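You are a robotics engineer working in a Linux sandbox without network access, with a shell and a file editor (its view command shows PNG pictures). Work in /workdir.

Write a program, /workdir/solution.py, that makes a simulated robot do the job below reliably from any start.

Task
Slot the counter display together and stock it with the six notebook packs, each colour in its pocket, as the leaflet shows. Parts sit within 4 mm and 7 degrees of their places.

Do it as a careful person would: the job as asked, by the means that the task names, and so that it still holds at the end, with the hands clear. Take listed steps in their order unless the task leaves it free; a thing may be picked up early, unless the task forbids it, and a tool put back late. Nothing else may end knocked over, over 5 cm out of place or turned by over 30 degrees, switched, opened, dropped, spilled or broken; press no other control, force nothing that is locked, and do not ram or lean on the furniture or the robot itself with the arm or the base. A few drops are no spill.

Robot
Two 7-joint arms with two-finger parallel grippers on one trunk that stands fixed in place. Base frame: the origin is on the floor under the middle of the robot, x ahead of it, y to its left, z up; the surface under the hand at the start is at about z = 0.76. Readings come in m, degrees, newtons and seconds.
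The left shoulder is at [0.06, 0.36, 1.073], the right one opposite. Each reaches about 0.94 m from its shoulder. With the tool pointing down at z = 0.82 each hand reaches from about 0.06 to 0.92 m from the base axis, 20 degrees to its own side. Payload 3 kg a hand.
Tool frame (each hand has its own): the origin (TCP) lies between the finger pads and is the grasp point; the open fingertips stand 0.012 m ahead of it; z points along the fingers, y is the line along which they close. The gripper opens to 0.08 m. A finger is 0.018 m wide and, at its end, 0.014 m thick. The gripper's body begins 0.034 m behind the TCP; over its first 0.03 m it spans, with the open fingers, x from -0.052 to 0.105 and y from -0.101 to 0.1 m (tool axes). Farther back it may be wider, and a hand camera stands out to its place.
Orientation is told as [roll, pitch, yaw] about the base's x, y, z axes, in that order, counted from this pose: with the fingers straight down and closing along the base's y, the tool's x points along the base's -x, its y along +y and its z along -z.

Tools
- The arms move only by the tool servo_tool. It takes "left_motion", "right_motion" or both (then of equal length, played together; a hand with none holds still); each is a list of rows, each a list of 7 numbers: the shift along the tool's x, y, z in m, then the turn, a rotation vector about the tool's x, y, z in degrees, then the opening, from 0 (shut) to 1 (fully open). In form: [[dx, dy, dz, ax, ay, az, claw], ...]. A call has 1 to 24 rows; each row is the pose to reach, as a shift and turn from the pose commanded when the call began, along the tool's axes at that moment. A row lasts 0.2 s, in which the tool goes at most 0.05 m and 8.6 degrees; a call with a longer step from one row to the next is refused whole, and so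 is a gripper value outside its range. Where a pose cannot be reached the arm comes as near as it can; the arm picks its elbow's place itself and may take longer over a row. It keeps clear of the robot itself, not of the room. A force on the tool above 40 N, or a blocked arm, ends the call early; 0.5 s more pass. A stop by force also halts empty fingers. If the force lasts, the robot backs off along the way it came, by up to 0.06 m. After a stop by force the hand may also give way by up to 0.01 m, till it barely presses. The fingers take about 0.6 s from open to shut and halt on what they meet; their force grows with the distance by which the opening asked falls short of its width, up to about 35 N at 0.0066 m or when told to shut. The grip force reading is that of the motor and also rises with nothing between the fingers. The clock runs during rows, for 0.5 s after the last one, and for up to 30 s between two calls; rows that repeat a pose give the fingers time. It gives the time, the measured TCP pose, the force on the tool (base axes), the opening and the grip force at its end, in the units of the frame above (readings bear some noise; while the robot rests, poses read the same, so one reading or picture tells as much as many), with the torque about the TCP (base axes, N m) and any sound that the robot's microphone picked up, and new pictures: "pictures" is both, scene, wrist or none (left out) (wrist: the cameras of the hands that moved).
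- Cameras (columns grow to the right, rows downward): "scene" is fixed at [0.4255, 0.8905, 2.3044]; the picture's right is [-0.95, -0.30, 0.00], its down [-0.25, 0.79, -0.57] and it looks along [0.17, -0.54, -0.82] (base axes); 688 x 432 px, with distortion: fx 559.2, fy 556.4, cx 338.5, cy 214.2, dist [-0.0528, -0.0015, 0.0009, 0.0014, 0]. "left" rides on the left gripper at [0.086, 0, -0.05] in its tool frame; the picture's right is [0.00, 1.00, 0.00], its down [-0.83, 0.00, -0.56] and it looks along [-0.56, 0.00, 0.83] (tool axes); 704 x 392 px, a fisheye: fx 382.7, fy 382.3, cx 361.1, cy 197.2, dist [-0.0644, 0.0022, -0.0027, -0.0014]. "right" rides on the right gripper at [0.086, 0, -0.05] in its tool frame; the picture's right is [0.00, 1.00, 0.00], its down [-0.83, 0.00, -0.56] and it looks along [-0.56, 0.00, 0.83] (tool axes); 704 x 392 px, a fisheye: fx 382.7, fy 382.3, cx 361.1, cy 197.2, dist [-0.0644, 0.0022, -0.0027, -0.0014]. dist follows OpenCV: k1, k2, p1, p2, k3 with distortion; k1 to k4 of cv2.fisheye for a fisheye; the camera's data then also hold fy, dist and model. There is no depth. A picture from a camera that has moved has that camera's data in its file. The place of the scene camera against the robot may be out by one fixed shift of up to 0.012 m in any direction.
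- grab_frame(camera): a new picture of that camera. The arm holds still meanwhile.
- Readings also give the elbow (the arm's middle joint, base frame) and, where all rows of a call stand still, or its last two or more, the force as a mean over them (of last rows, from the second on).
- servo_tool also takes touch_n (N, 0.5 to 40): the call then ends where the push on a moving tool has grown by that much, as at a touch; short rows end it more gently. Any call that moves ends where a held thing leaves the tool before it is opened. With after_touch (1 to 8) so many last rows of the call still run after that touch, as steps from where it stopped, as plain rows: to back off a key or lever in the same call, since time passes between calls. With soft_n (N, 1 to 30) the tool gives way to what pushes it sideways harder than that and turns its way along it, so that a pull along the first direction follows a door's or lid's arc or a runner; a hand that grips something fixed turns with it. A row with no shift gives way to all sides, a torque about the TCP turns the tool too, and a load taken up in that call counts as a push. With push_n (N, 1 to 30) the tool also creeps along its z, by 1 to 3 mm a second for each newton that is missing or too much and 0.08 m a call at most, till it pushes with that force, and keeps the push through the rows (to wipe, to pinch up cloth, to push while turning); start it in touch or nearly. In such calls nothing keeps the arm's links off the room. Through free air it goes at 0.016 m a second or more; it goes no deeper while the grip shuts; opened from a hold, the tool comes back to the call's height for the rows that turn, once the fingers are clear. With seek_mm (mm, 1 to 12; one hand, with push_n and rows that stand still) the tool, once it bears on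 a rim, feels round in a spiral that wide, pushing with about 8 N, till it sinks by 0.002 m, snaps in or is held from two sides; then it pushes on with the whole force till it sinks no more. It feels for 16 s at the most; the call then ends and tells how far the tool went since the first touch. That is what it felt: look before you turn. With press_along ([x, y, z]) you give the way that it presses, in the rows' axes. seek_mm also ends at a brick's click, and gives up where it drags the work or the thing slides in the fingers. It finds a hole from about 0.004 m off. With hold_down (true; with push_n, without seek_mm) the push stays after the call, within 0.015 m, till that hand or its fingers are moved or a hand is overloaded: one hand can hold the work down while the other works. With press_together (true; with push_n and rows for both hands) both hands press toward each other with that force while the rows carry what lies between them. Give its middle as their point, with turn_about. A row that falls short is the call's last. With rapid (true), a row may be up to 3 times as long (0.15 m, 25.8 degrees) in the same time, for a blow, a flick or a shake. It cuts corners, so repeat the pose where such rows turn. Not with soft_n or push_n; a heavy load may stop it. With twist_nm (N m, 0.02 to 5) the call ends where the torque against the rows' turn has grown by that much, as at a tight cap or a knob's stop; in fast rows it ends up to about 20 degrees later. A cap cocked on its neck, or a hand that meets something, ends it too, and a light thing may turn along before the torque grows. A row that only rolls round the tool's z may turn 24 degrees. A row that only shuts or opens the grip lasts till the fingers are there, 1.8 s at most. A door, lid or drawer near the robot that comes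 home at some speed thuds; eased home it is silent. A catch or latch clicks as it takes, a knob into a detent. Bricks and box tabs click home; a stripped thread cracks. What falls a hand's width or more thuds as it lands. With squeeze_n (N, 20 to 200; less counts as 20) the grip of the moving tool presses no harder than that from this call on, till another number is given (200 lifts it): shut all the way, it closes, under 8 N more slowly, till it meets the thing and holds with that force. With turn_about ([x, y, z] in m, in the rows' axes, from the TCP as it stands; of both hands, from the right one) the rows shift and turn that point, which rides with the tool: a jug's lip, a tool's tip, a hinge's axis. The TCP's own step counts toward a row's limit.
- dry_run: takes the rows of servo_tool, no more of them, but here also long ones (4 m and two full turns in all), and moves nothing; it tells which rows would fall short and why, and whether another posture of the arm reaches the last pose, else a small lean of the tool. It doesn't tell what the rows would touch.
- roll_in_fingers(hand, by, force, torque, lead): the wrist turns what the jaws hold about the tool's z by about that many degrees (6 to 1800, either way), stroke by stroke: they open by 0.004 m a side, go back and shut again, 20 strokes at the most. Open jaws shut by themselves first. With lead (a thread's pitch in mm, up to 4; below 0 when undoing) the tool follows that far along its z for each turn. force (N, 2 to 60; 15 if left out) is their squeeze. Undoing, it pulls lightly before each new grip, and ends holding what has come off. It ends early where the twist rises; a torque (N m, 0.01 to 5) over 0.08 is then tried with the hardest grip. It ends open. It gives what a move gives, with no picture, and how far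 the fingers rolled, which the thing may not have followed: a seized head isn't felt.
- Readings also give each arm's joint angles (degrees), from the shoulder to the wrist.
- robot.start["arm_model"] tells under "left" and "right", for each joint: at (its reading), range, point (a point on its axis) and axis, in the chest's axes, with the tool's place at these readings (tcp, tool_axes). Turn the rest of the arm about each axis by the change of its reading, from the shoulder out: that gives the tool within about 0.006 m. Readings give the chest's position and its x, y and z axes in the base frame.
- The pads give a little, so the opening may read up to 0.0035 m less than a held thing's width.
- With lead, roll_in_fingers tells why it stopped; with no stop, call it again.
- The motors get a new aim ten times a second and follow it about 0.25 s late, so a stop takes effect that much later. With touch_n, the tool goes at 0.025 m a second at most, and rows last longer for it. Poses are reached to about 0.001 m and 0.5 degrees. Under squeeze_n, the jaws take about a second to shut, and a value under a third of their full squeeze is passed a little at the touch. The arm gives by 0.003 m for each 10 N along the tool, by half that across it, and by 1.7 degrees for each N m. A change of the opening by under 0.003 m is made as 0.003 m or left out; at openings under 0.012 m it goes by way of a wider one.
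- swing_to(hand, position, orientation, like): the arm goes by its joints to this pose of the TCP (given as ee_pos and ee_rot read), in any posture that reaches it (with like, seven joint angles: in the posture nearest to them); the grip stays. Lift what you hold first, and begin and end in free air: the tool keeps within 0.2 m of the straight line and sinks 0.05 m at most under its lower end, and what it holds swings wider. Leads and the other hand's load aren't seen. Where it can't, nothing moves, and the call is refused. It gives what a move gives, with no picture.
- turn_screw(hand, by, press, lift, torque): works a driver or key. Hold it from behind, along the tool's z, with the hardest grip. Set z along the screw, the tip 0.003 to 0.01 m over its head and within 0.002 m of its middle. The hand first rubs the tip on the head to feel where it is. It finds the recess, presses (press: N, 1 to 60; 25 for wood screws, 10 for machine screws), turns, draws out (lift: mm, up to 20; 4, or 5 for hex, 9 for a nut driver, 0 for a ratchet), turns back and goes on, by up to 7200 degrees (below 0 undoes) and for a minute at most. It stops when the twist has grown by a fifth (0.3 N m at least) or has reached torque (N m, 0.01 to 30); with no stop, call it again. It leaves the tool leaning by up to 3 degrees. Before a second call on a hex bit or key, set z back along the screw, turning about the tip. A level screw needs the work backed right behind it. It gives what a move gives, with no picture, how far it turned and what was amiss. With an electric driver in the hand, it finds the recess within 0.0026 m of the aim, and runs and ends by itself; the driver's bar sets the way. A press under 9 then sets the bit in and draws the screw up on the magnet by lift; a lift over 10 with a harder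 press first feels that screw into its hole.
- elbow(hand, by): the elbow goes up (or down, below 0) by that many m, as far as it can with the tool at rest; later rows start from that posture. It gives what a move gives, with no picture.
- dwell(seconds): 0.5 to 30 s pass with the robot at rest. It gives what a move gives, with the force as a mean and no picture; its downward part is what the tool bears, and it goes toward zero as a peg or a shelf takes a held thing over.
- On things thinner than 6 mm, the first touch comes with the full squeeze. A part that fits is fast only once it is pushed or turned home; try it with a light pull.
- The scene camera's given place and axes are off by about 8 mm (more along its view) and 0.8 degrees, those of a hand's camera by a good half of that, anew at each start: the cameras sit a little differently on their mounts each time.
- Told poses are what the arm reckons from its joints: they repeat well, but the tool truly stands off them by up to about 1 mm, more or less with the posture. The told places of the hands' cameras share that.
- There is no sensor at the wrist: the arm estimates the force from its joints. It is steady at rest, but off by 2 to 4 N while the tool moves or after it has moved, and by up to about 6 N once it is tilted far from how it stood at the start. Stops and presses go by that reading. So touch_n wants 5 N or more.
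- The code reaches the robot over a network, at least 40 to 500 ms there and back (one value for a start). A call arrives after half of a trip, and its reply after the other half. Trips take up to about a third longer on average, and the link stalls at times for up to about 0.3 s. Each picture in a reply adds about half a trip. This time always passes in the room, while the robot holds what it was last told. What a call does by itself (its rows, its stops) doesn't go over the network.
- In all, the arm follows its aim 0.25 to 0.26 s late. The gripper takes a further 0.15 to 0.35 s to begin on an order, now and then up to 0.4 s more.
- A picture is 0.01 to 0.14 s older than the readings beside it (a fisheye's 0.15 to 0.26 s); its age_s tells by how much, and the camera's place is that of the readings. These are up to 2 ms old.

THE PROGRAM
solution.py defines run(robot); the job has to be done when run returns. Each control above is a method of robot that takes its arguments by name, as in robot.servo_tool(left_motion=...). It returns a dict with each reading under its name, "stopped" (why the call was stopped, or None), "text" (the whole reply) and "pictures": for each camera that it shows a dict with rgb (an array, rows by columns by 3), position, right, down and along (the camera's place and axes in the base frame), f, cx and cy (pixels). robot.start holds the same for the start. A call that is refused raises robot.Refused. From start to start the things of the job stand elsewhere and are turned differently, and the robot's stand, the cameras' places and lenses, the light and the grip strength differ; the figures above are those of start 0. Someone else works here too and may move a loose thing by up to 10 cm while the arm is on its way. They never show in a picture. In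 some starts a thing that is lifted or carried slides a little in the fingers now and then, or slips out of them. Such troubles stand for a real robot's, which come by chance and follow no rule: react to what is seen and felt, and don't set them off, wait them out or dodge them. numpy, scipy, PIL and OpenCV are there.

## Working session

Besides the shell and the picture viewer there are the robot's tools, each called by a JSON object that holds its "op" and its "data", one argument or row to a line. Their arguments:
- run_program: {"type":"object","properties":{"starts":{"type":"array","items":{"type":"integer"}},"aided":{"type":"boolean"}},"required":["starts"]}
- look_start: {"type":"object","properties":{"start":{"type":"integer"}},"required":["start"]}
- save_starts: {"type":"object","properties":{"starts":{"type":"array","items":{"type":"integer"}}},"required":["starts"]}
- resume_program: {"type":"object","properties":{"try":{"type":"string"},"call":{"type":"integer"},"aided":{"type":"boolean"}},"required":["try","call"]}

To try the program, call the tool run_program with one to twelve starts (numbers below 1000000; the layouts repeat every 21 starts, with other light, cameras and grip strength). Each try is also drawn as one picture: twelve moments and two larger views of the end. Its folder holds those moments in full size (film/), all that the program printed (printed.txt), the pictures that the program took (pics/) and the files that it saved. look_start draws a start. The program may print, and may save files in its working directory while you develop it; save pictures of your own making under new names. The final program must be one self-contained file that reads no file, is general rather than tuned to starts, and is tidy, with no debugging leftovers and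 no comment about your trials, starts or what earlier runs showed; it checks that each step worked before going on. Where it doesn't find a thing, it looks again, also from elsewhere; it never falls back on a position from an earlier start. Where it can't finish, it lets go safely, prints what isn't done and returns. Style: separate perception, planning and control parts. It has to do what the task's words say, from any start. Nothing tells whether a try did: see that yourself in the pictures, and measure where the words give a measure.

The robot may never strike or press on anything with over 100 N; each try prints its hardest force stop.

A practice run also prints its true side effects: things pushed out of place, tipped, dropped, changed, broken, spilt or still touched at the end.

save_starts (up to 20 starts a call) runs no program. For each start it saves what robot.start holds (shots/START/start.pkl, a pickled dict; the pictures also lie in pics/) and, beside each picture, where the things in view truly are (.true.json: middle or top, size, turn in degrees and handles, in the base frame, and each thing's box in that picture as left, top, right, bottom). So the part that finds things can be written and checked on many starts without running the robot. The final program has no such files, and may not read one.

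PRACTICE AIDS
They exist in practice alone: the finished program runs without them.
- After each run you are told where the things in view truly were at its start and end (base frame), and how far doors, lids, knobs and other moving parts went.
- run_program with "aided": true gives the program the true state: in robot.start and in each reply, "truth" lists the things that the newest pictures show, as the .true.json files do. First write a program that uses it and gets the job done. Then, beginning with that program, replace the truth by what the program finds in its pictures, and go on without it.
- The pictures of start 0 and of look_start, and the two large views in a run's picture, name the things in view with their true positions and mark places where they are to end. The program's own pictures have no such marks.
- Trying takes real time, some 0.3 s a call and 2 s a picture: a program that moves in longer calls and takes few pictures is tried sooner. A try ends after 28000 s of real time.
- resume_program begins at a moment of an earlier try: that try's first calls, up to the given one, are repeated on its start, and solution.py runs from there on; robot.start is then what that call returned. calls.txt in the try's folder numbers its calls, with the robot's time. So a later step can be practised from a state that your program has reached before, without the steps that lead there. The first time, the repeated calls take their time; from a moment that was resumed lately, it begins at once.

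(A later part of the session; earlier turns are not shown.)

```bash
cd /workdir && sed -n 331,700p src/c_planning.py; cat src/d_control.py
```

```text
    options = usable(options, part.pose, [body for body in scene if body is not part], (0, 0.015, 0.03, STAND_OFF), least)
    return sorted((grasp.changed(part=part, cost=grasp.cost + 2.5 * snags(grasp)) for grasp in options), key=cost_of)


class Goal:
    """Where a part is to go: its poses there, the things round it, and from how high it may be let go."""

    def __init__(self, part, place, scene, drop=0.0):
        self.places, self.drop = [place @ turn for turn in turns_of(part)], drop
        self.scene = [body for body in scene if body is not part]

    def ways(self, options, least=0.0015):
        """The grasps that suit the goal, each with the pose that it gives the part; the best first."""
        found = [(grasp, place) for place in self.places
                 for grasp in usable(options, raised(place, self.drop), self.scene, least=least)]
        return sorted(found, key=lambda way: way[0].cost)


def plan_grasp(part, scene, goal=None, least=0.0015):
    """The best plain grasp that has reach and room both where the part is and at its goal."""
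    options = ways_to_take(part, plain_grasps(part.kind), scene, least)
    if goal is not None:
        options = [grasp for grasp, _ in goal.ways(options)]
    return options[0] if options else None


def cost_of(grasp):
    return np.inf if grasp is None else grasp.cost


def plan_pick(part, scene, goal):
    """A grasp for a part in any pose: one that suits the goal, or else one from which the other
    hand can take it over."""
    grasp = plan_grasp(part, scene, goal)
    if grasp is not None and not part.snags:
        return grasp
    options = ways_to_take(part, all_grasps(part.kind), scene)
    direct = next((grasp for grasp, _ in goal.ways(options)), None)
    takers = [grasp for grasp, _ in goal.ways(all_grasps(part.kind))] if options else []
    for giver in options[:40:2]:
        if giver.cost + 6 < cost_of(direct) and plan_meeting(part, giver, takers, [b for b in scene if b is not part]):
            return giver
    return direct


MEETINGS = np.array([pose((x, y, z), yaw, pitch, roll) for x in (0.45, 0.55, 0.68) for y in (0, 0.13, -0.13)
                     for z in (0.93, 1.02, 1.12) for yaw in both_ways(0, 30) for pitch in both_ways(0, 25)
                     for roll in both_ways(0, 20)])


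def plan_meeting(part, giver, takers, scene):
    """Where one hand can offer the part so that the other gets one of the takers' grasps.
    Returns that grasp and the part's pose."""
    giving = [body for back in (0, 0.04) for body in hand_bodies(backed_off(giver.grip, back), giver.gape)]
    wrist = apply(giver.grip, (0, 0, -WRIST_TO_TCP))
    takers = [grasp for grasp in takers if grasp.hand != giver.hand
              and np.linalg.norm(apply(grasp.grip, (0, 0, -WRIST_TO_TCP)) - wrist) > WRISTS_APART]
    for taker in with_room(takers, np.eye(4), giving, (0, 0.035, STAND_OFF), HANDS_APART)[:8]:
        grips = {grasp.hand: grasp.grip for grasp in (giver, taker)}
        across = unit(apply(grips["left"], (0, 0, -WRIST_TO_TCP)) - apply(grips["right"], (0, 0, -WRIST_TO_TCP)))
        up = -grips["left"][:3, 2] - grips["right"][:3, 2] + 0.05 * (grips["left"][:3, 0] + grips["right"][:3, 0])
        up = unit(up - (up @ across) * across)
        frame = pose((giver.grip + taker.grip)[:3, 3] / 2)
        frame[:3, :3] = np.transpose([np.cross(across, up), across, up])
        places = MEETINGS @ inverse(frame)
        able, strain = np.ones(len(places), bool), 3 * places[:, 2, 3] + 2 * np.abs(places[:, 1, 3])
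        for hand, back in itertools.product(HANDS, (0, STAND_OFF)):
            tools = backed_off(places @ grips[hand], back)
            arm = Wrist(hand, tools)
            able &= reaches(hand, tools) & (tilt_of(tools) < 100)
            strain += (tilt_of(tools) / 70) ** 2 + ((arm.bend - 70) / 70) ** 2 + (arm.twist / TWIST_SPAN) ** 4
        movers = [Body(part.kind, np.eye(4)), *giving, *hand_bodies(backed_off(taker.grip, 0.03), FULL_OPENING)]
        places = places[able][np.argsort(strain[able])[:60]]
        places = places[clearance(movers, places, [*scene, TABLE]) >= 0.05]
        if len(places):
            return taker.changed(part=part), places[0]
    return None


def cautious_steps(distance, narrows):
    """Steps along a way; they are shortest round the depths at which something may be met."""
    depths = np.linspace(0, distance, int(np.ceil(max(distance, 0) / 0.0011)) + 1)[1:]
    near = np.abs(depths[:, None] - narrows).min(1) < 0.0045
    return depths[near | (np.arange(len(depths))[::-1] % 3 == 0)]


POST_LEAN, POST_INSET = 8.0, 0.003


def post_corner(hand):
    """Toward which corner of its hole a post is led: the back one on the hand's own side."""
    return np.array([-SIDE[hand], 1.0, 0])


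def entering_pose(kind, place, hand):
    """How a part goes down toward its place: a panel with its back corner first, a post leaning
    with one corner well inside the hole, and a part for a pocket a little off the back wall."""
    if kind == "panel":
        corner = pose((0.07, 0, 0))
        return place @ corner @ pose(pitch=2.5) @ inverse(corner)
    if kind == "post":
        way = post_corner(hand)
        corner = pose(place[:3, 3] + way * POST_SIDE / 2)
        return corner @ step_pose([*-way * POST_INSET, *np.cross(EZ, way) * POST_LEAN]) @ inverse(corner) @ place
    return pose((0, -0.0015 * (kind in POCKETED), 0)) @ place


def looking_pose(target, bearing, distance, dip=CAMERA_DIP, tilt=0.0):
    """The tool's pose whose camera sees the target from that far, along that bearing and dip."""
    tool = tool_pose((0, 0, 0), bearing, -tilt)
    ray = pose(yaw=bearing, pitch=dip)[:3, 0]
    return pose(target - distance * ray - apply(tool, CAMERA_IN_TOOL)) @ tool


def plan_lookout(hand, target, bearings, scene, keep_off=(), distances=(0.24, 0.28, 0.32, 0.36, 0.4, 0.45),
                 slants=((45, 0), (35, 12), (60, 0))):
    """Where an empty hand can stand to see the target: near to it, and along a liked bearing."""
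    options = itertools.product(enumerate(bearings), enumerate(distances), enumerate(slants))
    movers = hand_movers(FULL_OPENING)
    for (_, bearing), (_, distance), (_, slant) in sorted(options, key=lambda o: sum(rank for rank, _ in o)):
        tool = looking_pose(target, bearing, distance, *slant)
        if (reaches(hand, tool) and tool[2, 3] > TABLE_Z + 0.06 and clearance(movers, tool, scene)[0] >= 0.03
                and clearance(movers, tool, keep_off, 0.08)[0] >= 0.07):
            return tool
    return None


TABLE_FRONT = 0.39                              # no thing is set down nearer than this
SITE_X, SITE_YAW = 0.53, -90.0
SITE_SHIFT, SITE_TURN = 0.015, 6.0              # how near to the site is near enough


def plan_site(plinth, scene):
    """Where the display is to be built: facing the robot, in reach of both hands, clear of the racks."""
    sites = [pose((SITE_X, y, TABLE_Z), SITE_YAW) for y in np.arange(-0.12, 0.121, 0.01)]
    deep = Body("plinth", pose((0, 0.05, 0)), Shape().block(*plinth.shape.size[:2] + (0, 0.1), PLINTH_TOP))
    room = clearance([deep], sites, scene, 0.06)
    return sites[int(np.argmax(room - 0.2 * np.abs([site[1, 3] for site in sites])))]


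def turn_to(place, goal):
    return wrap(yaw_of(goal) - yaw_of(place))


def swept_by(plinth, site):
    """The room that the plinth takes on its way to the site, and with the fingertips that turn it there."""
    shift, turn = site[:3, 3] - plinth.pose[:3, 3], turn_to(plinth.pose, site)
    wide = Shape().block(*plinth.shape.size[:2] + 0.04 * (abs(turn) > SITE_TURN), PLINTH_TOP)
    return ([Body("plinth", pose(shift * share) @ plinth.pose) for share in np.linspace(0, 1, 6)]
            + [Body("plinth", site @ pose(yaw=-turn * share), wide) for share in np.linspace(0, 1, 2 + int(abs(turn) / 12))])


def free_run(hand, tools, scene):
    """The first of these poses, as far as the shut hand has reach and room."""
    tools = list(itertools.takewhile(lambda tool: reaches(hand, tool), tools))
    return tools and tools[:np.argmin(np.r_[clearance(hand_movers(0.0), tools, scene, 0.01) >= 0.008, False])]


def plan_drag(plinth, site, scene):
    """Fingertips on the plinth's leading rim draw it toward the site. Returns the hand and its poses."""
    shift = site[:3, 3] - plinth.pose[:3, 3]
    heading, rim = unit(shift @ plinth.pose[:3, :3]), plinth.shape.size[:2] / 2 - 0.017
    point = apply(plinth.pose, heading / np.max(np.abs(heading[:2]) / rim) + (PLINTH_TOP + FINGER_TIP) * EZ)
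    runs = [(hand, free_run(hand, [tool_pose(point + shift * share, yaw * SIDE[hand])
                                   for share in np.linspace(0, 1, 20)], scene))
            for hand, yaw in itertools.product(HANDS, (-90, -45, -135, 0))]
    return max(((hand, run) for hand, run in runs if len(run) > 3), default=None,
               key=lambda option: len(option[1]) - Wrist(option[0], option[1][0]).stretch)


def plan_turn(plinth, site, scene):
    """Both hands take the plinth between their shut fingertips and turn it toward the site as far as
    they can. Returns each hand's pose in the plinth's frame, and the plinth's poses."""
    turn, half, movers = turn_to(plinth.pose, site), plinth.shape.size / 2, hand_movers(0.0)
    shift = site[:3, 3] - plinth.pose[:3, 3]
    places = [pose(shift * min(1, share * abs(turn) / 30)) @ plinth.pose @ pose(yaw=turn * share)
              for share in np.linspace(0, 1, 2 + int(abs(turn) / 3))]

    def holds(hand, out):
        sideways = np.sign(turn) * np.cross(EZ, out)
        for share, yaw in itertools.product(both_ways(0, 0.5, 1), range(0, 360, 45)):
            lever = share * min(0.07, np.abs(sideways) @ half - 0.025)
            away = np.abs(out) @ half + np.abs(out @ pose(yaw=yaw)[:3, :3]) @ (0.009, 0.017, 0) + 0.007
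            grip = tool_pose(out * away + sideways * lever + (0.014 + FINGER_TIP) * EZ, yaw)
            tools = itertools.takewhile(lambda tool: SIDE[hand] * (tool[1, 3] - plinth.pose[1, 3]) > 0.06,
                                        (place @ grip for place in places))
            run = free_run(hand, tools, scene)
            if len(run) >= min(4, len(places)):
                yield grip, lever, len(run), SIDE[hand] * run[len(run) // 2][1, 0]

    options = []
    for out in (EX, EY, -EX, -EY):
        for pair in itertools.product(holds("left", out), holds("right", -out)):
            grips, levers, counts, cameras_out = zip(*pair)
            if 0 <= sum(levers) <= 0.08:
                options.append((min(counts) + sum(cameras_out) / 2 - 10 * abs(levers[0] - levers[1]), min(counts), grips))
    for _, count, (left, right) in sorted(options, key=lambda option: -option[0]):
        if clearance(movers, inverse(right) @ left, movers, 0.1)[0] >= 0.085:
            return {"left": left, "right": right}, places[:count]
    return None


def plan_nudge(riser, scene):
    """A riser that has no room for the hand round it is drawn along its length by a fingertip on
    its top, till it has. Returns the hand and its poses."""
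    others, shape = [body for body in scene if body is not riser], [Body(riser.kind, np.eye(4))]
    top = apply(riser.pose, (0, 0, riser.shape.size[2] + FINGER_TIP))
    for distance in sorted(both_ways(*np.arange(0.02, 0.25, 0.02)), key=abs):
        shifts = [pose(riser.pose[:3, 0] * distance * share) for share in np.linspace(0.1, 1, 10)]
        moved = Body(riser.kind, shifts[-1] @ riser.pose)
        if (moved.middle[0] < TABLE_FRONT or clearance(shape, [s @ riser.pose for s in shifts], others).min() < 0.008
                or plan_grasp(moved, others, least=0.008) is None):
            continue
        for hand, tilt, yaw in itertools.product(sorted(HANDS, key=lambda h: -SIDE[h] * top[1]), (0, 15), range(0, 360, 30)):
            tool = tool_pose(top, yaw, 0) @ pose(pitch=-tilt)
            path = [tool, *(shift @ tool for shift in shifts)]
            if all(reaches(hand, step) for step in path) and clearance(hand_movers(0), path, others).min() >= 0.008:
                return hand, path
    return None


def table_spots(near, span):
    """Places on the strip of table in front of the racks, the nearest first."""
    spots = [pose((x, y, TABLE_Z), yaw) for x in np.arange(TABLE_FRONT, 0.6, 0.025) for y in np.arange(*span, 0.025)
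             for yaw in (0, 90) if (y > span[0] + 0.04 if yaw else x > TABLE_FRONT + 0.02)]
    return sorted(spots, key=lambda spot: np.linalg.norm(spot[:3, 3] - near))


def plan_aside(hold, held, scene):
    """A free spot for a part that is held in that pose, with its lowest face on the table."""
    up = held[:3, np.argmax(np.abs(held[2, :3]))]
    level = step_pose([0, 0, 0, *Rotation.align_vectors([EZ], [up * np.sign(up[2])])[0].as_rotvec(degrees=True)]) @ held
    middle, lowest = apply(level, hold.part.shape.middle), apply(level, hold.part.shape.corners)[:, 2].min()
    places = np.array(table_spots(middle, (-0.6, 0.6))) @ pose((-middle[0], -middle[1], -lowest)) @ level
    rooms = clearance([Body(hold.part.kind, np.eye(4))], places, scene)
    return next((place for margin in (0.055, 0.02) for place in places[rooms >= margin]
                 if usable([hold], place, scene)), None)


SMALL_PULL, SMALL_TURN = 0.04, 20.0             # well short of putting a rack out of place


def plan_pull(rack, home, scene):
    """Where a rack is to be drawn so that its parts can be taken. The board rack goes back to its
    home later; the others stay, and are drawn only a little."""
    base, origin, yaw = rack[0], home[:3, 3], yaw_of(home)
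    if base.kind == "post stand":
        way = unit((SHOULDER["left" if origin[1] > 0 else "right"] - origin) * (1, 1, 0))
        turn = np.clip(wrap(np.degrees(np.arctan2(way[1], way[0])) + 90 - yaw, 180), -SMALL_TURN, SMALL_TURN)
        places = (pose(origin + way * SMALL_PULL * shift, yaw + turn * share)
                  for shift in (1, 0.75, 0.5) for share in (1, 0.5, 0))
    else:
        pulls = np.arange(0.025, 0.24, 0.01) if base.kind == "board rack" else (0.03, SMALL_PULL)
        places = (home @ pose((0, -pull, 0)) for spare in (0.03, 0.012, 0.002) for pull in pulls
                  if all_handy(rack, home @ pose((0, spare - pull, 0)), scene))
    place = next((place for place in places if clearance([Body(base.kind, np.eye(4))], place, scene)[0] >= 0.008
                  and plan_handle(rack, place, scene)), base.pose)
    distance, angle = gap_between(base.pose, place)
    return place if distance > 0.005 or angle > 4 else None


def all_handy(rack, place, scene):
    """Whether the rack's parts could be taken from straight above, were it at that place."""
    motion = place @ inverse(rack[0].pose)
    return all(usable([grasp for grasp in plain_grasps(part.kind) if tilt_of(grasp.grip) < 1], motion @ part.pose, scene)
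               for part in rack[1:])


def plan_handle(rack, place, scene):
    """The foremost part by which the rack can be slid to that place, and the grasp for it."""
    for part in sorted(rack[1:], key=lambda part: part.middle[0]):
        options = ways_to_take(part, plain_grasps(part.kind), [*scene, *rack])
        for grasp in usable(options, place @ inverse(rack[0].pose) @ part.pose, scene):
            return grasp.changed(part=part)
    return None


# ======================================================================================
# CONTROL
# ======================================================================================

GIVE = 0.0004                                   # of an arm, for each newton
PLAIN_POSTURE = [30, -30, 0, 140, 0, 65, 30]


class Trouble(Exception):
    """A step did not go as planned."""


class FellShort(Trouble):
    """A hand came only near to its goal."""


class Arms:
    """Moves the arms through poses of the base frame, and keeps their latest readings."""

    ROWS = 22

    def __init__(self, robot):
        self.robot, self.state = robot, robot.start
        self.aim = {hand: self.tool(hand) for hand in HANDS}
        self.claw = {hand: min(1.0, self.opening(hand) / FULL_OPENING) for hand in HANDS}
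        self.gripping = set()

    def call(self, control, **arguments):
        try:
            return getattr(self.robot, control)(**arguments)
        except self.robot.Refused as refusal:
            raise Trouble(f"the robot refused: {refusal}") from refusal

    def tool(self, hand):
        roll, pitch, yaw = self.state[f"{hand}_ee_rot"]
        return pose(self.state[f"{hand}_ee_pos"], yaw, pitch, roll) @ DOWN

    def opening(self, hand):
        return self.state[f"{hand}_gripper_width"]

    def force(self, hand):
        return np.array(self.state[f"{hand}_contact_force"])

    def holds(self, hand):
        """Whether something keeps the fingers wider apart than they were told."""
        return self.opening(hand) > self.claw[hand] * FULL_OPENING + 0.0018

    def picture(self, hand):
        return self.call("grab_frame", camera=hand)["pictures"][hand]

    def play(self, pieces, **options):
        motions = {f"{hand}_motion": [[*pose_step(inverse(self.aim[hand]) @ tool).tolist(), self.claw[hand]]
                                      for tool in piece] for hand, piece in pieces.items()}
        self.state = self.call("servo_tool", **motions, **options)
        for hand, piece in pieces.items():
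            self.aim[hand] = self.tool(hand) if self.state["stopped"] else piece[-1]

    def follow(self, paths, **options):
        """Takes each hand through its poses, one row each. Returns why it stopped early, if so."""
        for first in range(0, max(map(len, paths.values())), self.ROWS):
            self.play({hand: path[first:first + self.ROWS] for hand, path in paths.items()}, **options)
            for hand in self.gripping:
                if not self.holds(hand):
                    raise Trouble(f"the {hand} hand has lost what it held")
            if self.state["stopped"]:
                return self.state["stopped"]
        return None

    def travel(self, hand, path):
        """A move through free air."""
        stopped = self.follow({hand: path})
        distance, angle = gap_between(self.tool(hand), path[-1])
        if not stopped and (distance > 0.002 or angle > 1):
            self.aim[hand] = self.tool(hand)
            stopped = self.follow({hand: leg(hand, self.aim[hand], path[-1]) + path[-1:]})
            distance, angle = gap_between(self.tool(hand), path[-1])
        if stopped:
            raise Trouble(f"the {hand} hand was {stopped}")
        if distance > 0.008 or angle > 3:
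            self.aim[hand] = self.tool(hand)
            raise FellShort(f"the {hand} hand fell short of its goal")
        self.aim[hand] = blend(self.aim[hand], self.tool(hand), 0.3)

    def straight(self, hand, goal, step=0.03):
        self.travel(hand, leg(hand, self.aim[hand], goal, step))

    def wound_up(self, hand):
        """Whether the elbow has wandered off to one side."""
        return not -80 < self.state[f"{hand}_joint angles"][2] < 25

    def unwind(self, hand, tool):
        """Takes up the plain posture for this pose; the hand may swing wide meanwhile."""
        turn = Rotation.from_matrix((tool @ DOWN)[:3, :3]).as_euler("xyz", degrees=True)
        self.state = self.call("swing_to", hand=hand, position=tool[:3, 3].tolist(), orientation=turn.tolist(),
                               like=PLAIN_POSTURE)
        self.aim[hand] = self.tool(hand) if self.state["stopped"] else tool

    def settle(self, hand, goal, point, tolerance=0.0003):
        """Goes to the pose, then trims it till a point of the tool's frame reads as in place."""
        self.straight(hand, goal, 0.015)
        for _ in range(3):
            miss = apply(goal, point) - apply(self.tool(hand), point)
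            if np.linalg.norm(miss) < tolerance:
                break
            self.follow({hand: [pose(0.8 * miss) @ self.aim[hand]] * 2})

    def probe(self, hand, shifts, newtons=8.0):
        """Moves through shifts from the present aim till the tool touches. Tells whether it did."""
        return self.follow({hand: [pose(shift) @ self.aim[hand] for shift in shifts]}, touch_n=newtons) is not None

    def wiggle(self, hand, frame, width):
        """Presses down lightly while the tool sways along and about the axes of a level frame."""
        phases = np.linspace(0, 2 * np.pi, self.ROWS + 1)[1:]
        sways = [pose((0.5 * width * np.sin(3 * phase), width * np.sin(2 * phase), 0), 200 * width * np.sin(3 * phase))
                 for phase in phases]
        self.follow({hand: [frame @ sway @ inverse(frame) @ self.aim[hand] for sway in sways]},
                    push_n=7, press_along=(-self.aim[hand][2, :3]).tolist())
        self.aim[hand] = raised(self.tool(hand), -GIVE * max(0, self.force(hand)[2]))

    def carry_between(self, motions):
        """Both hands press toward each other while they make these motions."""
        self.follow({hand: [motion @ self.aim[hand] for motion in motions] for hand in HANDS},
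                    push_n=12, press_together=True)
        self.aim = {hand: self.tool(hand) for hand in HANDS}

    def set_opening(self, hand, width, squeeze=200):
        claw = float(np.clip(width / FULL_OPENING, 0, 1))
        if claw != self.claw[hand]:
            self.claw[hand] = claw
            self.play({hand: [self.aim[hand]] * 2}, squeeze_n=squeeze)
```

```bash
cd /workdir && sed -n 1,380p src/e_job.py
```

```text
# ======================================================================================
# JOB
# ======================================================================================

REST = {hand: tool_pose((0.38, 0.57 * SIDE[hand], 1.06)) for hand in HANDS}
SURVEYS = (
    (("left", (0.4, 0.22, 1.12), 0, 0), ("left", (0.6, 0.25, 1.12), 0, 0),
     ("right", (0.4, -0.2, 1.12), 0, 0), ("right", (0.62, -0.2, 1.13), -25, 0),
     ("right", (0.74, -0.4, 1.13), 10, -10)),
    (("left", (0.42, 0.45, 1.15), -50, 0), ("left", (0.66, 0.3, 1.15), -90, 0),
     ("left", (0.42, 0.15, 1.15), 30, 0), ("right", (0.42, -0.15, 1.15), -30, 0),
     ("right", (0.45, -0.5, 1.15), 40, 0), ("right", (0.72, -0.2, 1.15), -40, -10)),
)
ATTEMPTS = 7
OFFSETS = np.array([(0, 0, 0), (0, -0.001, 0), (0.001, 0.0005, 0), (-0.001, 0.0005, 0)])     # of the tries at a place
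SEATED = 0.007                                  # a part this near to its floor is past all narrows


class Handling:
    """Moves the hands among the things on the table: looks, takes, hands over and puts down."""

    def __init__(self, robot):
        self.arms, self.table = Arms(robot), Table()
        self.held = {}                  # hand: the grasp that it has made

    # ---- Moving and looking

    def view(self, hand):
        arms = self.arms
        return View(arms.picture(hand), hand, self.table.mounts[hand],
                    {h: arms.tool(h) for h in HANDS}, {h: arms.opening(h) for h in HANDS})

    def movers(self, hand):
        return hand_movers(self.arms.opening(hand), self.held.get(hand))

    def hand_at(self, hand):
        """The hand and its load, where they are now."""
        bodies = self.movers(hand)
        move_bodies(bodies, self.arms.aim[hand])
        return bodies

    def loaded_hand(self, hand):
        return self.hand_at(hand) if hand in self.held else []

    def go(self, hand, goal, make_way=True):
        """Takes a hand and its load along a free route; an idle hand in the way goes to rest first."""
        other = OTHER[hand]
        path, room = route(hand, self.arms.aim[hand], goal, self.movers(hand), self.table.scene() + self.loaded_hand(other))
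        if room < -0.002:
            raise Trouble(f"there is no free way for the {hand} hand")
        if make_way and other not in self.held:
            if clearance(self.movers(hand), path, self.hand_at(other), 0.08).min() < 0.065:
                self.rest(other)
        self.arms.travel(hand, path)

    def rest(self, hand, afresh=False):
        with suppress(FellShort):
            self.go(hand, REST[hand], make_way=False)
        if afresh or self.arms.wound_up(hand):
            self.arms.unwind(hand, REST[hand])

    def lower(self, hand, distance, newtons=8.0, narrows=()):
        """Goes down that far, gently at first, at last and past the narrows, which are given as depths.
        Returns how much of the way is left."""
        start = self.arms.tool(hand)[2, 3]
        self.arms.probe(hand, np.outer(cautious_steps(distance, [0.003, *narrows, distance - 0.003]), -EZ), newtons)
        return distance - (start - self.arms.tool(hand)[2, 3])

    def look_from(self, hand, tool):
        self.arms.set_opening(hand, FULL_OPENING)
        with suppress(FellShort):
            self.go(hand, tool)
        return self.view(hand)

    def lookout(self, hand, target, bearings, **options):
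        """Where an empty hand can see the target from. Its bearings count toward the other side."""
        return plan_lookout(hand, target, [-SIDE[hand] * bearing for bearing in bearings],
                            self.table.scene(), self.loaded_hand(OTHER[hand]), **options)

    def look_at(self, hand, target, bearings, **options):
        tool = self.lookout(hand, target, bearings, **options)
        if tool is None:
            raise Trouble(f"the {hand} hand finds no place to look from")
        return self.look_from(hand, tool)

    def look_round(self, target):
        """Views of the table round the target, from high up and from one side after another."""
        near = "left" if target[1] > 0 else "right"
        for hand, bearing in ((near, 130), (near, 65), (near, 0), (OTHER[near], 50), (OTHER[near], 105), (near, -55)):
            tool = self.lookout(hand, np.array([*target[:2], TABLE_Z + 0.03]), (bearing, bearing - 20, bearing + 20),
                                distances=(0.38, 0.44, 0.5), slants=((65, 0), (52, 0)))
            if tool is not None and hand not in self.held:
                if OTHER[hand] not in self.held:
                    self.rest(OTHER[hand])
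                yield self.look_from(hand, tool)

    def survey(self):
        views = []
        for hand in HANDS:
            self.arms.straight(hand, raised(self.arms.aim[hand], 1.12 - self.arms.aim[hand][2, 3]))
        for stations in SURVEYS:
            for hand in HANDS:
                self.arms.straight(OTHER[hand], raised(REST[OTHER[hand]], 0.06), 0.045)
                for _, position, yaw, pitch in (station for station in stations if station[0] == hand):
                    self.arms.straight(hand, tool_pose(position, yaw, pitch), 0.045)
                    views.append(self.view(hand))
            missing = self.table.read(views)
            if missing is None:
                return
        raise Trouble(f"the {missing} was not found")

    def locate(self, group, views, span=0.012):
        """Makes sure of a group's place from these views, or else from further ones."""
        if self.table.confirm(views, group, span, [body for hand in self.held for body in self.hand_at(hand)[2:]]):
            return
        if group in self.table.loose:
            self.search_for(group[0])
            return
        views = []
        for view in self.look_round(group[0].middle):
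            views.append(view)
            if self.table.find_again(views, group):
                return
        raise Trouble(f"the {group[0].name} is lost")

    def search_for(self, part):
        """Looks for a part that is not where it was: round that place first, then farther off."""
        self.table.lose(part)
        views = []
        for shift in ((0, 0, 0), (-0.12, 0.14, 0), (-0.12, -0.14, 0), (0.16, 0, 0)):
            target, views = part.middle + shift, views[:2]
            for count, view in enumerate(self.look_round(target), 1):
                views.append(view)
                if count == 4 and self.table.find_lost(views, part, target):
                    return
            if len(views) > 1 and self.table.find_lost(views, part, target):
                return
        raise Trouble(f"the {part.name} is lost")

    # ---- Taking and putting down

    def take(self, plan, name):
        """Grips a part. The plan gives the grasp, with its part, for things as they stand now."""
        for _ in range(6):
            grasp = plan()
            if grasp is None:
                raise Trouble(f"the {name} cannot be gripped where it is")
            hand, part, tool = grasp.hand, grasp.part, grasp.part.pose @ grasp.grip
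            group = self.table.group_of(part)
            views = [self.look_from(hand, within_reach(hand, backed_off(tool, STAND_OFF)))]
            stand_off = self.arms.aim[hand]
            self.locate(group, views)
            distance, angle = gap_between(tool, part.pose @ grasp.grip)
            if distance > 0.008 or angle > 5 or self.arms.aim[hand] is not stand_off:
                continue
            if part is not group[0] and not self.table.measure_racked(views, part):
                self.search_for(part)
            elif ways_to_take(part, [grasp], self.table.scene(), least=0.0) and self.close_on(grasp):
                return hand
        raise Trouble(f"the {name} could not be gripped")

    def close_on(self, grasp):
        """Goes in from the stand-off and grips. Fingers that take a thin part by its edges first
        feel for what it lies on."""
        arms, hand, part, tool = self.arms, grasp.hand, grasp.part, grasp.part.pose @ grasp.grip
        part.snags.append(grasp.first_grip)
        arms.set_opening(hand, grasp.gape)
        arms.straight(hand, backed_off(tool, grasp.depth + WAY_IN), 0.015)
        if not arms.probe(hand, np.outer(cautious_steps(grasp.depth + WAY_IN, [WAY_IN]), tool[:3, 2])):
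            arms.settle(hand, tool, np.zeros(3), 0.0006)
            if grasp.depth < PLATE and arms.probe(hand, np.outer(np.arange(1, 6) * 0.001, tool[:3, 2]), 6):
                arms.straight(hand, backed_off(arms.aim[hand], 0.0004))
            asked, squeeze = hold_for(part, grasp)
            arms.set_opening(hand, asked, squeeze)
            if max(asked + 0.002, grasp.width - 0.003) < arms.opening(hand) < grasp.width + 0.003:
                self.held[hand] = grasp
                arms.gripping.add(hand)
                part.snags.pop()
                return True
            arms.set_opening(hand, grasp.gape)
        arms.straight(hand, within_reach(hand, backed_off(tool, STAND_OFF)), 0.015)
        return False

    def lift_out(self, hand):
        part, tool = self.held[hand].part, self.arms.aim[hand]
        part.homes.append(part.pose)
        self.table.remove(part)
        shift = way_out(part, tool, self.movers(hand), self.table.scene())
        self.arms.straight(hand, within_reach(hand, pose(shift) @ tool), 0.008)

    def let_go(self, hand):
        hold = self.held.pop(hand)
        self.arms.gripping.discard(hand)
        self.arms.set_opening(hand, hold.gape)
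        self.arms.straight(hand, within_reach(hand, backed_off(self.arms.aim[hand], hold.depth + 0.018)), 0.012)

    def hand_over(self, giver, goal):
        """The other hand takes the part over, with a grasp that suits the goal."""
        hold, taker = self.held[giver], OTHER[giver]
        part = hold.part
        meeting = plan_meeting(part, hold, [grasp for grasp, _ in goal.ways(all_grasps(part.kind))], self.table.scene())
        if meeting is None:
            raise Trouble(f"the {part.name} cannot be handed over")
        grasp, place = meeting
        self.rest(taker)
        self.go(giver, place @ hold.grip)
        for _ in range(3):
            part.pose = self.arms.tool(giver) @ inverse(hold.flat_grip)
            views = [self.look_from(taker, backed_off(part.pose @ grasp.grip, STAND_OFF)), self.view(giver)]
            before = part.pose
            if not self.table.measure_offered(views, part, self.arms.tool(giver)):
                raise Trouble(f"the {part.name} is not to be seen in the fingers")
            hold.grip = inverse(part.pose) @ self.arms.tool(giver)
            if gap_between(before @ grasp.grip, part.pose @ grasp.grip)[0] < 0.008 and self.close_on(grasp):
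                self.let_go(giver)
                self.rest(giver)
                return
        raise Trouble(f"the {part.name} could not be handed over")

    def pick(self, part, goal):
        """Gets the part into a hand in a way that suits the goal. Returns that hand and the part's pose there."""
        if not self.held:
            self.lift_out(self.take(lambda: plan_pick(part, self.table.scene(), goal), part.name))
        for _ in HANDS:
            (hand, hold), = self.held.items()
            for _, place in goal.ways([hold], least=0.0):
                return hand, place
            self.hand_over(hand, goal)
        raise Trouble(f"the {part.name} is held the wrong way")

    def put_down(self, hand, place):
        hold = self.held[hand]
        self.go(hand, raised(place @ hold.grip, 0.035))
        self.lower(hand, 0.037)
        hold.part.pose = max((place @ turn for turn in turns_of(hold.part)), key=lambda turned: turned[2, 2].round(2))
        self.table.loose.append([hold.part])
        self.let_go(hand)

    def put_aside(self, hand):
        """Puts what the hand holds on a free spot of the table, the way up that it is held."""
        hold = self.held[hand]
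        held = self.arms.aim[hand] @ inverse(hold.grip)
        place = plan_aside(hold, held, self.table.scene())
        if place is None:
            raise Trouble(f"there is no room to put the {hold.part.name} down")
        self.put_down(hand, place)

    def free_hands(self):
        """After a step that went wrong: notes what has left the fingers, and takes empty hands into free air."""
        arms, table = self.arms, self.table
        for hand, hold in list(self.held.items()):
            if hold.part in table.scene():
                self.let_go(hand)
            elif not arms.holds(hand):
                del self.held[hand]
                arms.gripping.discard(hand)
                if not self.held:
                    hold.part.pose = arms.tool(hand) @ inverse(hold.grip)
                    table.lose(hold.part)
        for hand in HANDS:
            if hand not in self.held:
                with suppress(FellShort):
                    for tool in (backed_off(arms.aim[hand], 0.04), raised(backed_off(arms.aim[hand], 0.04), 0.03)):
                        if tool[2, 3] < REST[hand][2, 3] + 0.1:
                            arms.straight(hand, within_reach(hand, tool), 0.015)

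    # ---- Sliding things over the table

    def hover(self, tools, group):
        """Brings shut hands over these poses. Tells whether the group still stands as it did."""
        before = group[0].pose
        for hand in HANDS:
            if hand not in tools or len(tools) > 1 and hand == "right":
                self.rest(hand)
        for hand, tool in tools.items():
            self.arms.set_opening(hand, 0)
            self.go(hand, raised(tool, 0.05), make_way=False)
        self.locate(group, [self.view(hand) for hand in tools])
        distance, angle = gap_between(before, group[0].pose)
        return distance < 0.005 and angle < 2 and all(self.arms.claw[hand] == 0 for hand in tools)

    def rise_and_see(self, hands, group):
        aim = self.arms.aim
        self.arms.follow({hand: [raised(aim[hand], lift) for lift in (0.01, 0.04, 0.07, 0.1)] for hand in hands})
        aim.update({hand: self.arms.tool(hand) for hand in hands})
        self.locate(group, [self.view(hand) for hand in hands], 0.03)

    def drag(self, group, hand, tools, newtons):
        """Draws a thing over the table with shut fingertips on its top."""
        arms = self.arms
        if self.hover({hand: tools[0]}, group):
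            arms.straight(hand, raised(tools[0], 0.006))
            if self.lower(hand, 0.012, 6) > 0.001:
                start, pressed = arms.tool(hand), raised(arms.aim[hand], -GIVE * newtons)
                path = leg(hand, arms.aim[hand], pressed, 0.001) + [pressed]
                arms.follow({hand: path + [pose(tool[:3, 3] - tools[0][:3, 3]) @ pressed for tool in tools]})
                arms.aim[hand] = arms.tool(hand)
                move_bodies(group, pose((arms.tool(hand) - start)[:3, 3] * (1, 1, 0)))
            self.rise_and_see([hand], group)

    def nudge(self, part):
        """Draws a part to where it can be gripped. Tells whether there was a way to."""
        plan = plan_nudge(part, self.table.scene())
        if plan is not None:
            self.drag(self.table.group_of(part), *plan, 6)
        return plan is not None


class Job(Handling):
    """The leaflet's steps, and what has to be made ready for them."""

    def __init__(self, robot):
        super().__init__(robot)
        self.steps = leaflet()
        self.site, self.homes = None, {}

    # ---- Making room

    def frame_at_site(self):
        return [Body("plinth", self.site), *self.table.display[1:],
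                *(Body(step.name, self.site @ step.place) for step in self.steps_left()
                  if step.name == "panel" or step.name in BOARD_HEIGHT)]

    def clear_away(self, zone):
        """Sets aside the risers that stand in the zone, or where they could not be gripped later."""
        table, frame = self.table, self.frame_at_site()

        def fine(riser, others):
            place = next(step.place for step in self.steps if step.name == riser.kind)
            pocket = Goal(riser, self.site @ place, frame, POCKETED[riser.kind])
            return (clearance([Body(riser.kind, np.eye(4))], riser.pose, zone)[0] >= 0.02
                    and plan_grasp(riser, others + frame, pocket) is not None)

        def goals_for(riser):
            others = table.scene(without=[riser])
            low, high = sorted(rack[0].pose[1, 3] for rack in table.racks[:2])
            spots = table_spots(riser.middle, (low - 0.115, high + 0.25))
            rooms = clearance([Body(riser.kind, np.eye(4))], spots, [*others, *frame, *zone])
            for margin, (spot, room) in itertools.product((0.05, 0.025), zip(spots, rooms)):
                if room >= margin and fine(Body(riser.kind, spot), others):
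                    yield Goal(riser, spot, others)

        for _ in range(12):
            risers = [part for part, in table.loose if "riser" in part.kind
                      and not fine(part, table.scene(without=[part, *table.display]))]
            if not risers:
                return
            free = [riser for riser in risers if plan_grasp(riser, table.scene())]
            riser = max(free or risers, key=lambda body: body.middle[2])
            if not free and riser.pose[2, 2] > 0.99 and self.nudge(riser):
                continue
            goals = itertools.tee(itertools.islice(goals_for(riser), 40))
            goal = next(itertools.chain((goal for goal in goals[0] if plan_grasp(riser, table.scene(), goal)), goals[1]), None)
            if goal is None:
                raise Trouble(f"there is no room for the {riser.name}")
            self.put_down(*self.pick(riser, goal))
        raise Trouble("the risers could not be set aside")

    def bring_plinth(self):
        """Slides the plinth to where both hands reach all of it, and turns it to face the robot."""
        table, plinth = self.table, self.table.display[0]
        self.site = plan_site(plinth, table.racked)
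        for attempt in range(12):
            distance, angle = gap_between(plinth.pose, self.site)
            slack = 1 + attempt // 8
            if distance < slack * SITE_SHIFT and angle < slack * SITE_TURN:
                self.site = plinth.pose
                return
            self.clear_away(swept_by(plinth, self.site))
            if distance > SITE_SHIFT * (1 if angle < SITE_TURN else 1.6):
                self.drag_plinth()
            else:
                self.turn_plinth()
        raise Trouble("the plinth could not be brought within reach")

    def drag_plinth(self):
        display = self.table.display
        plan = plan_drag(display[0], self.site, self.table.scene(without=display))
```

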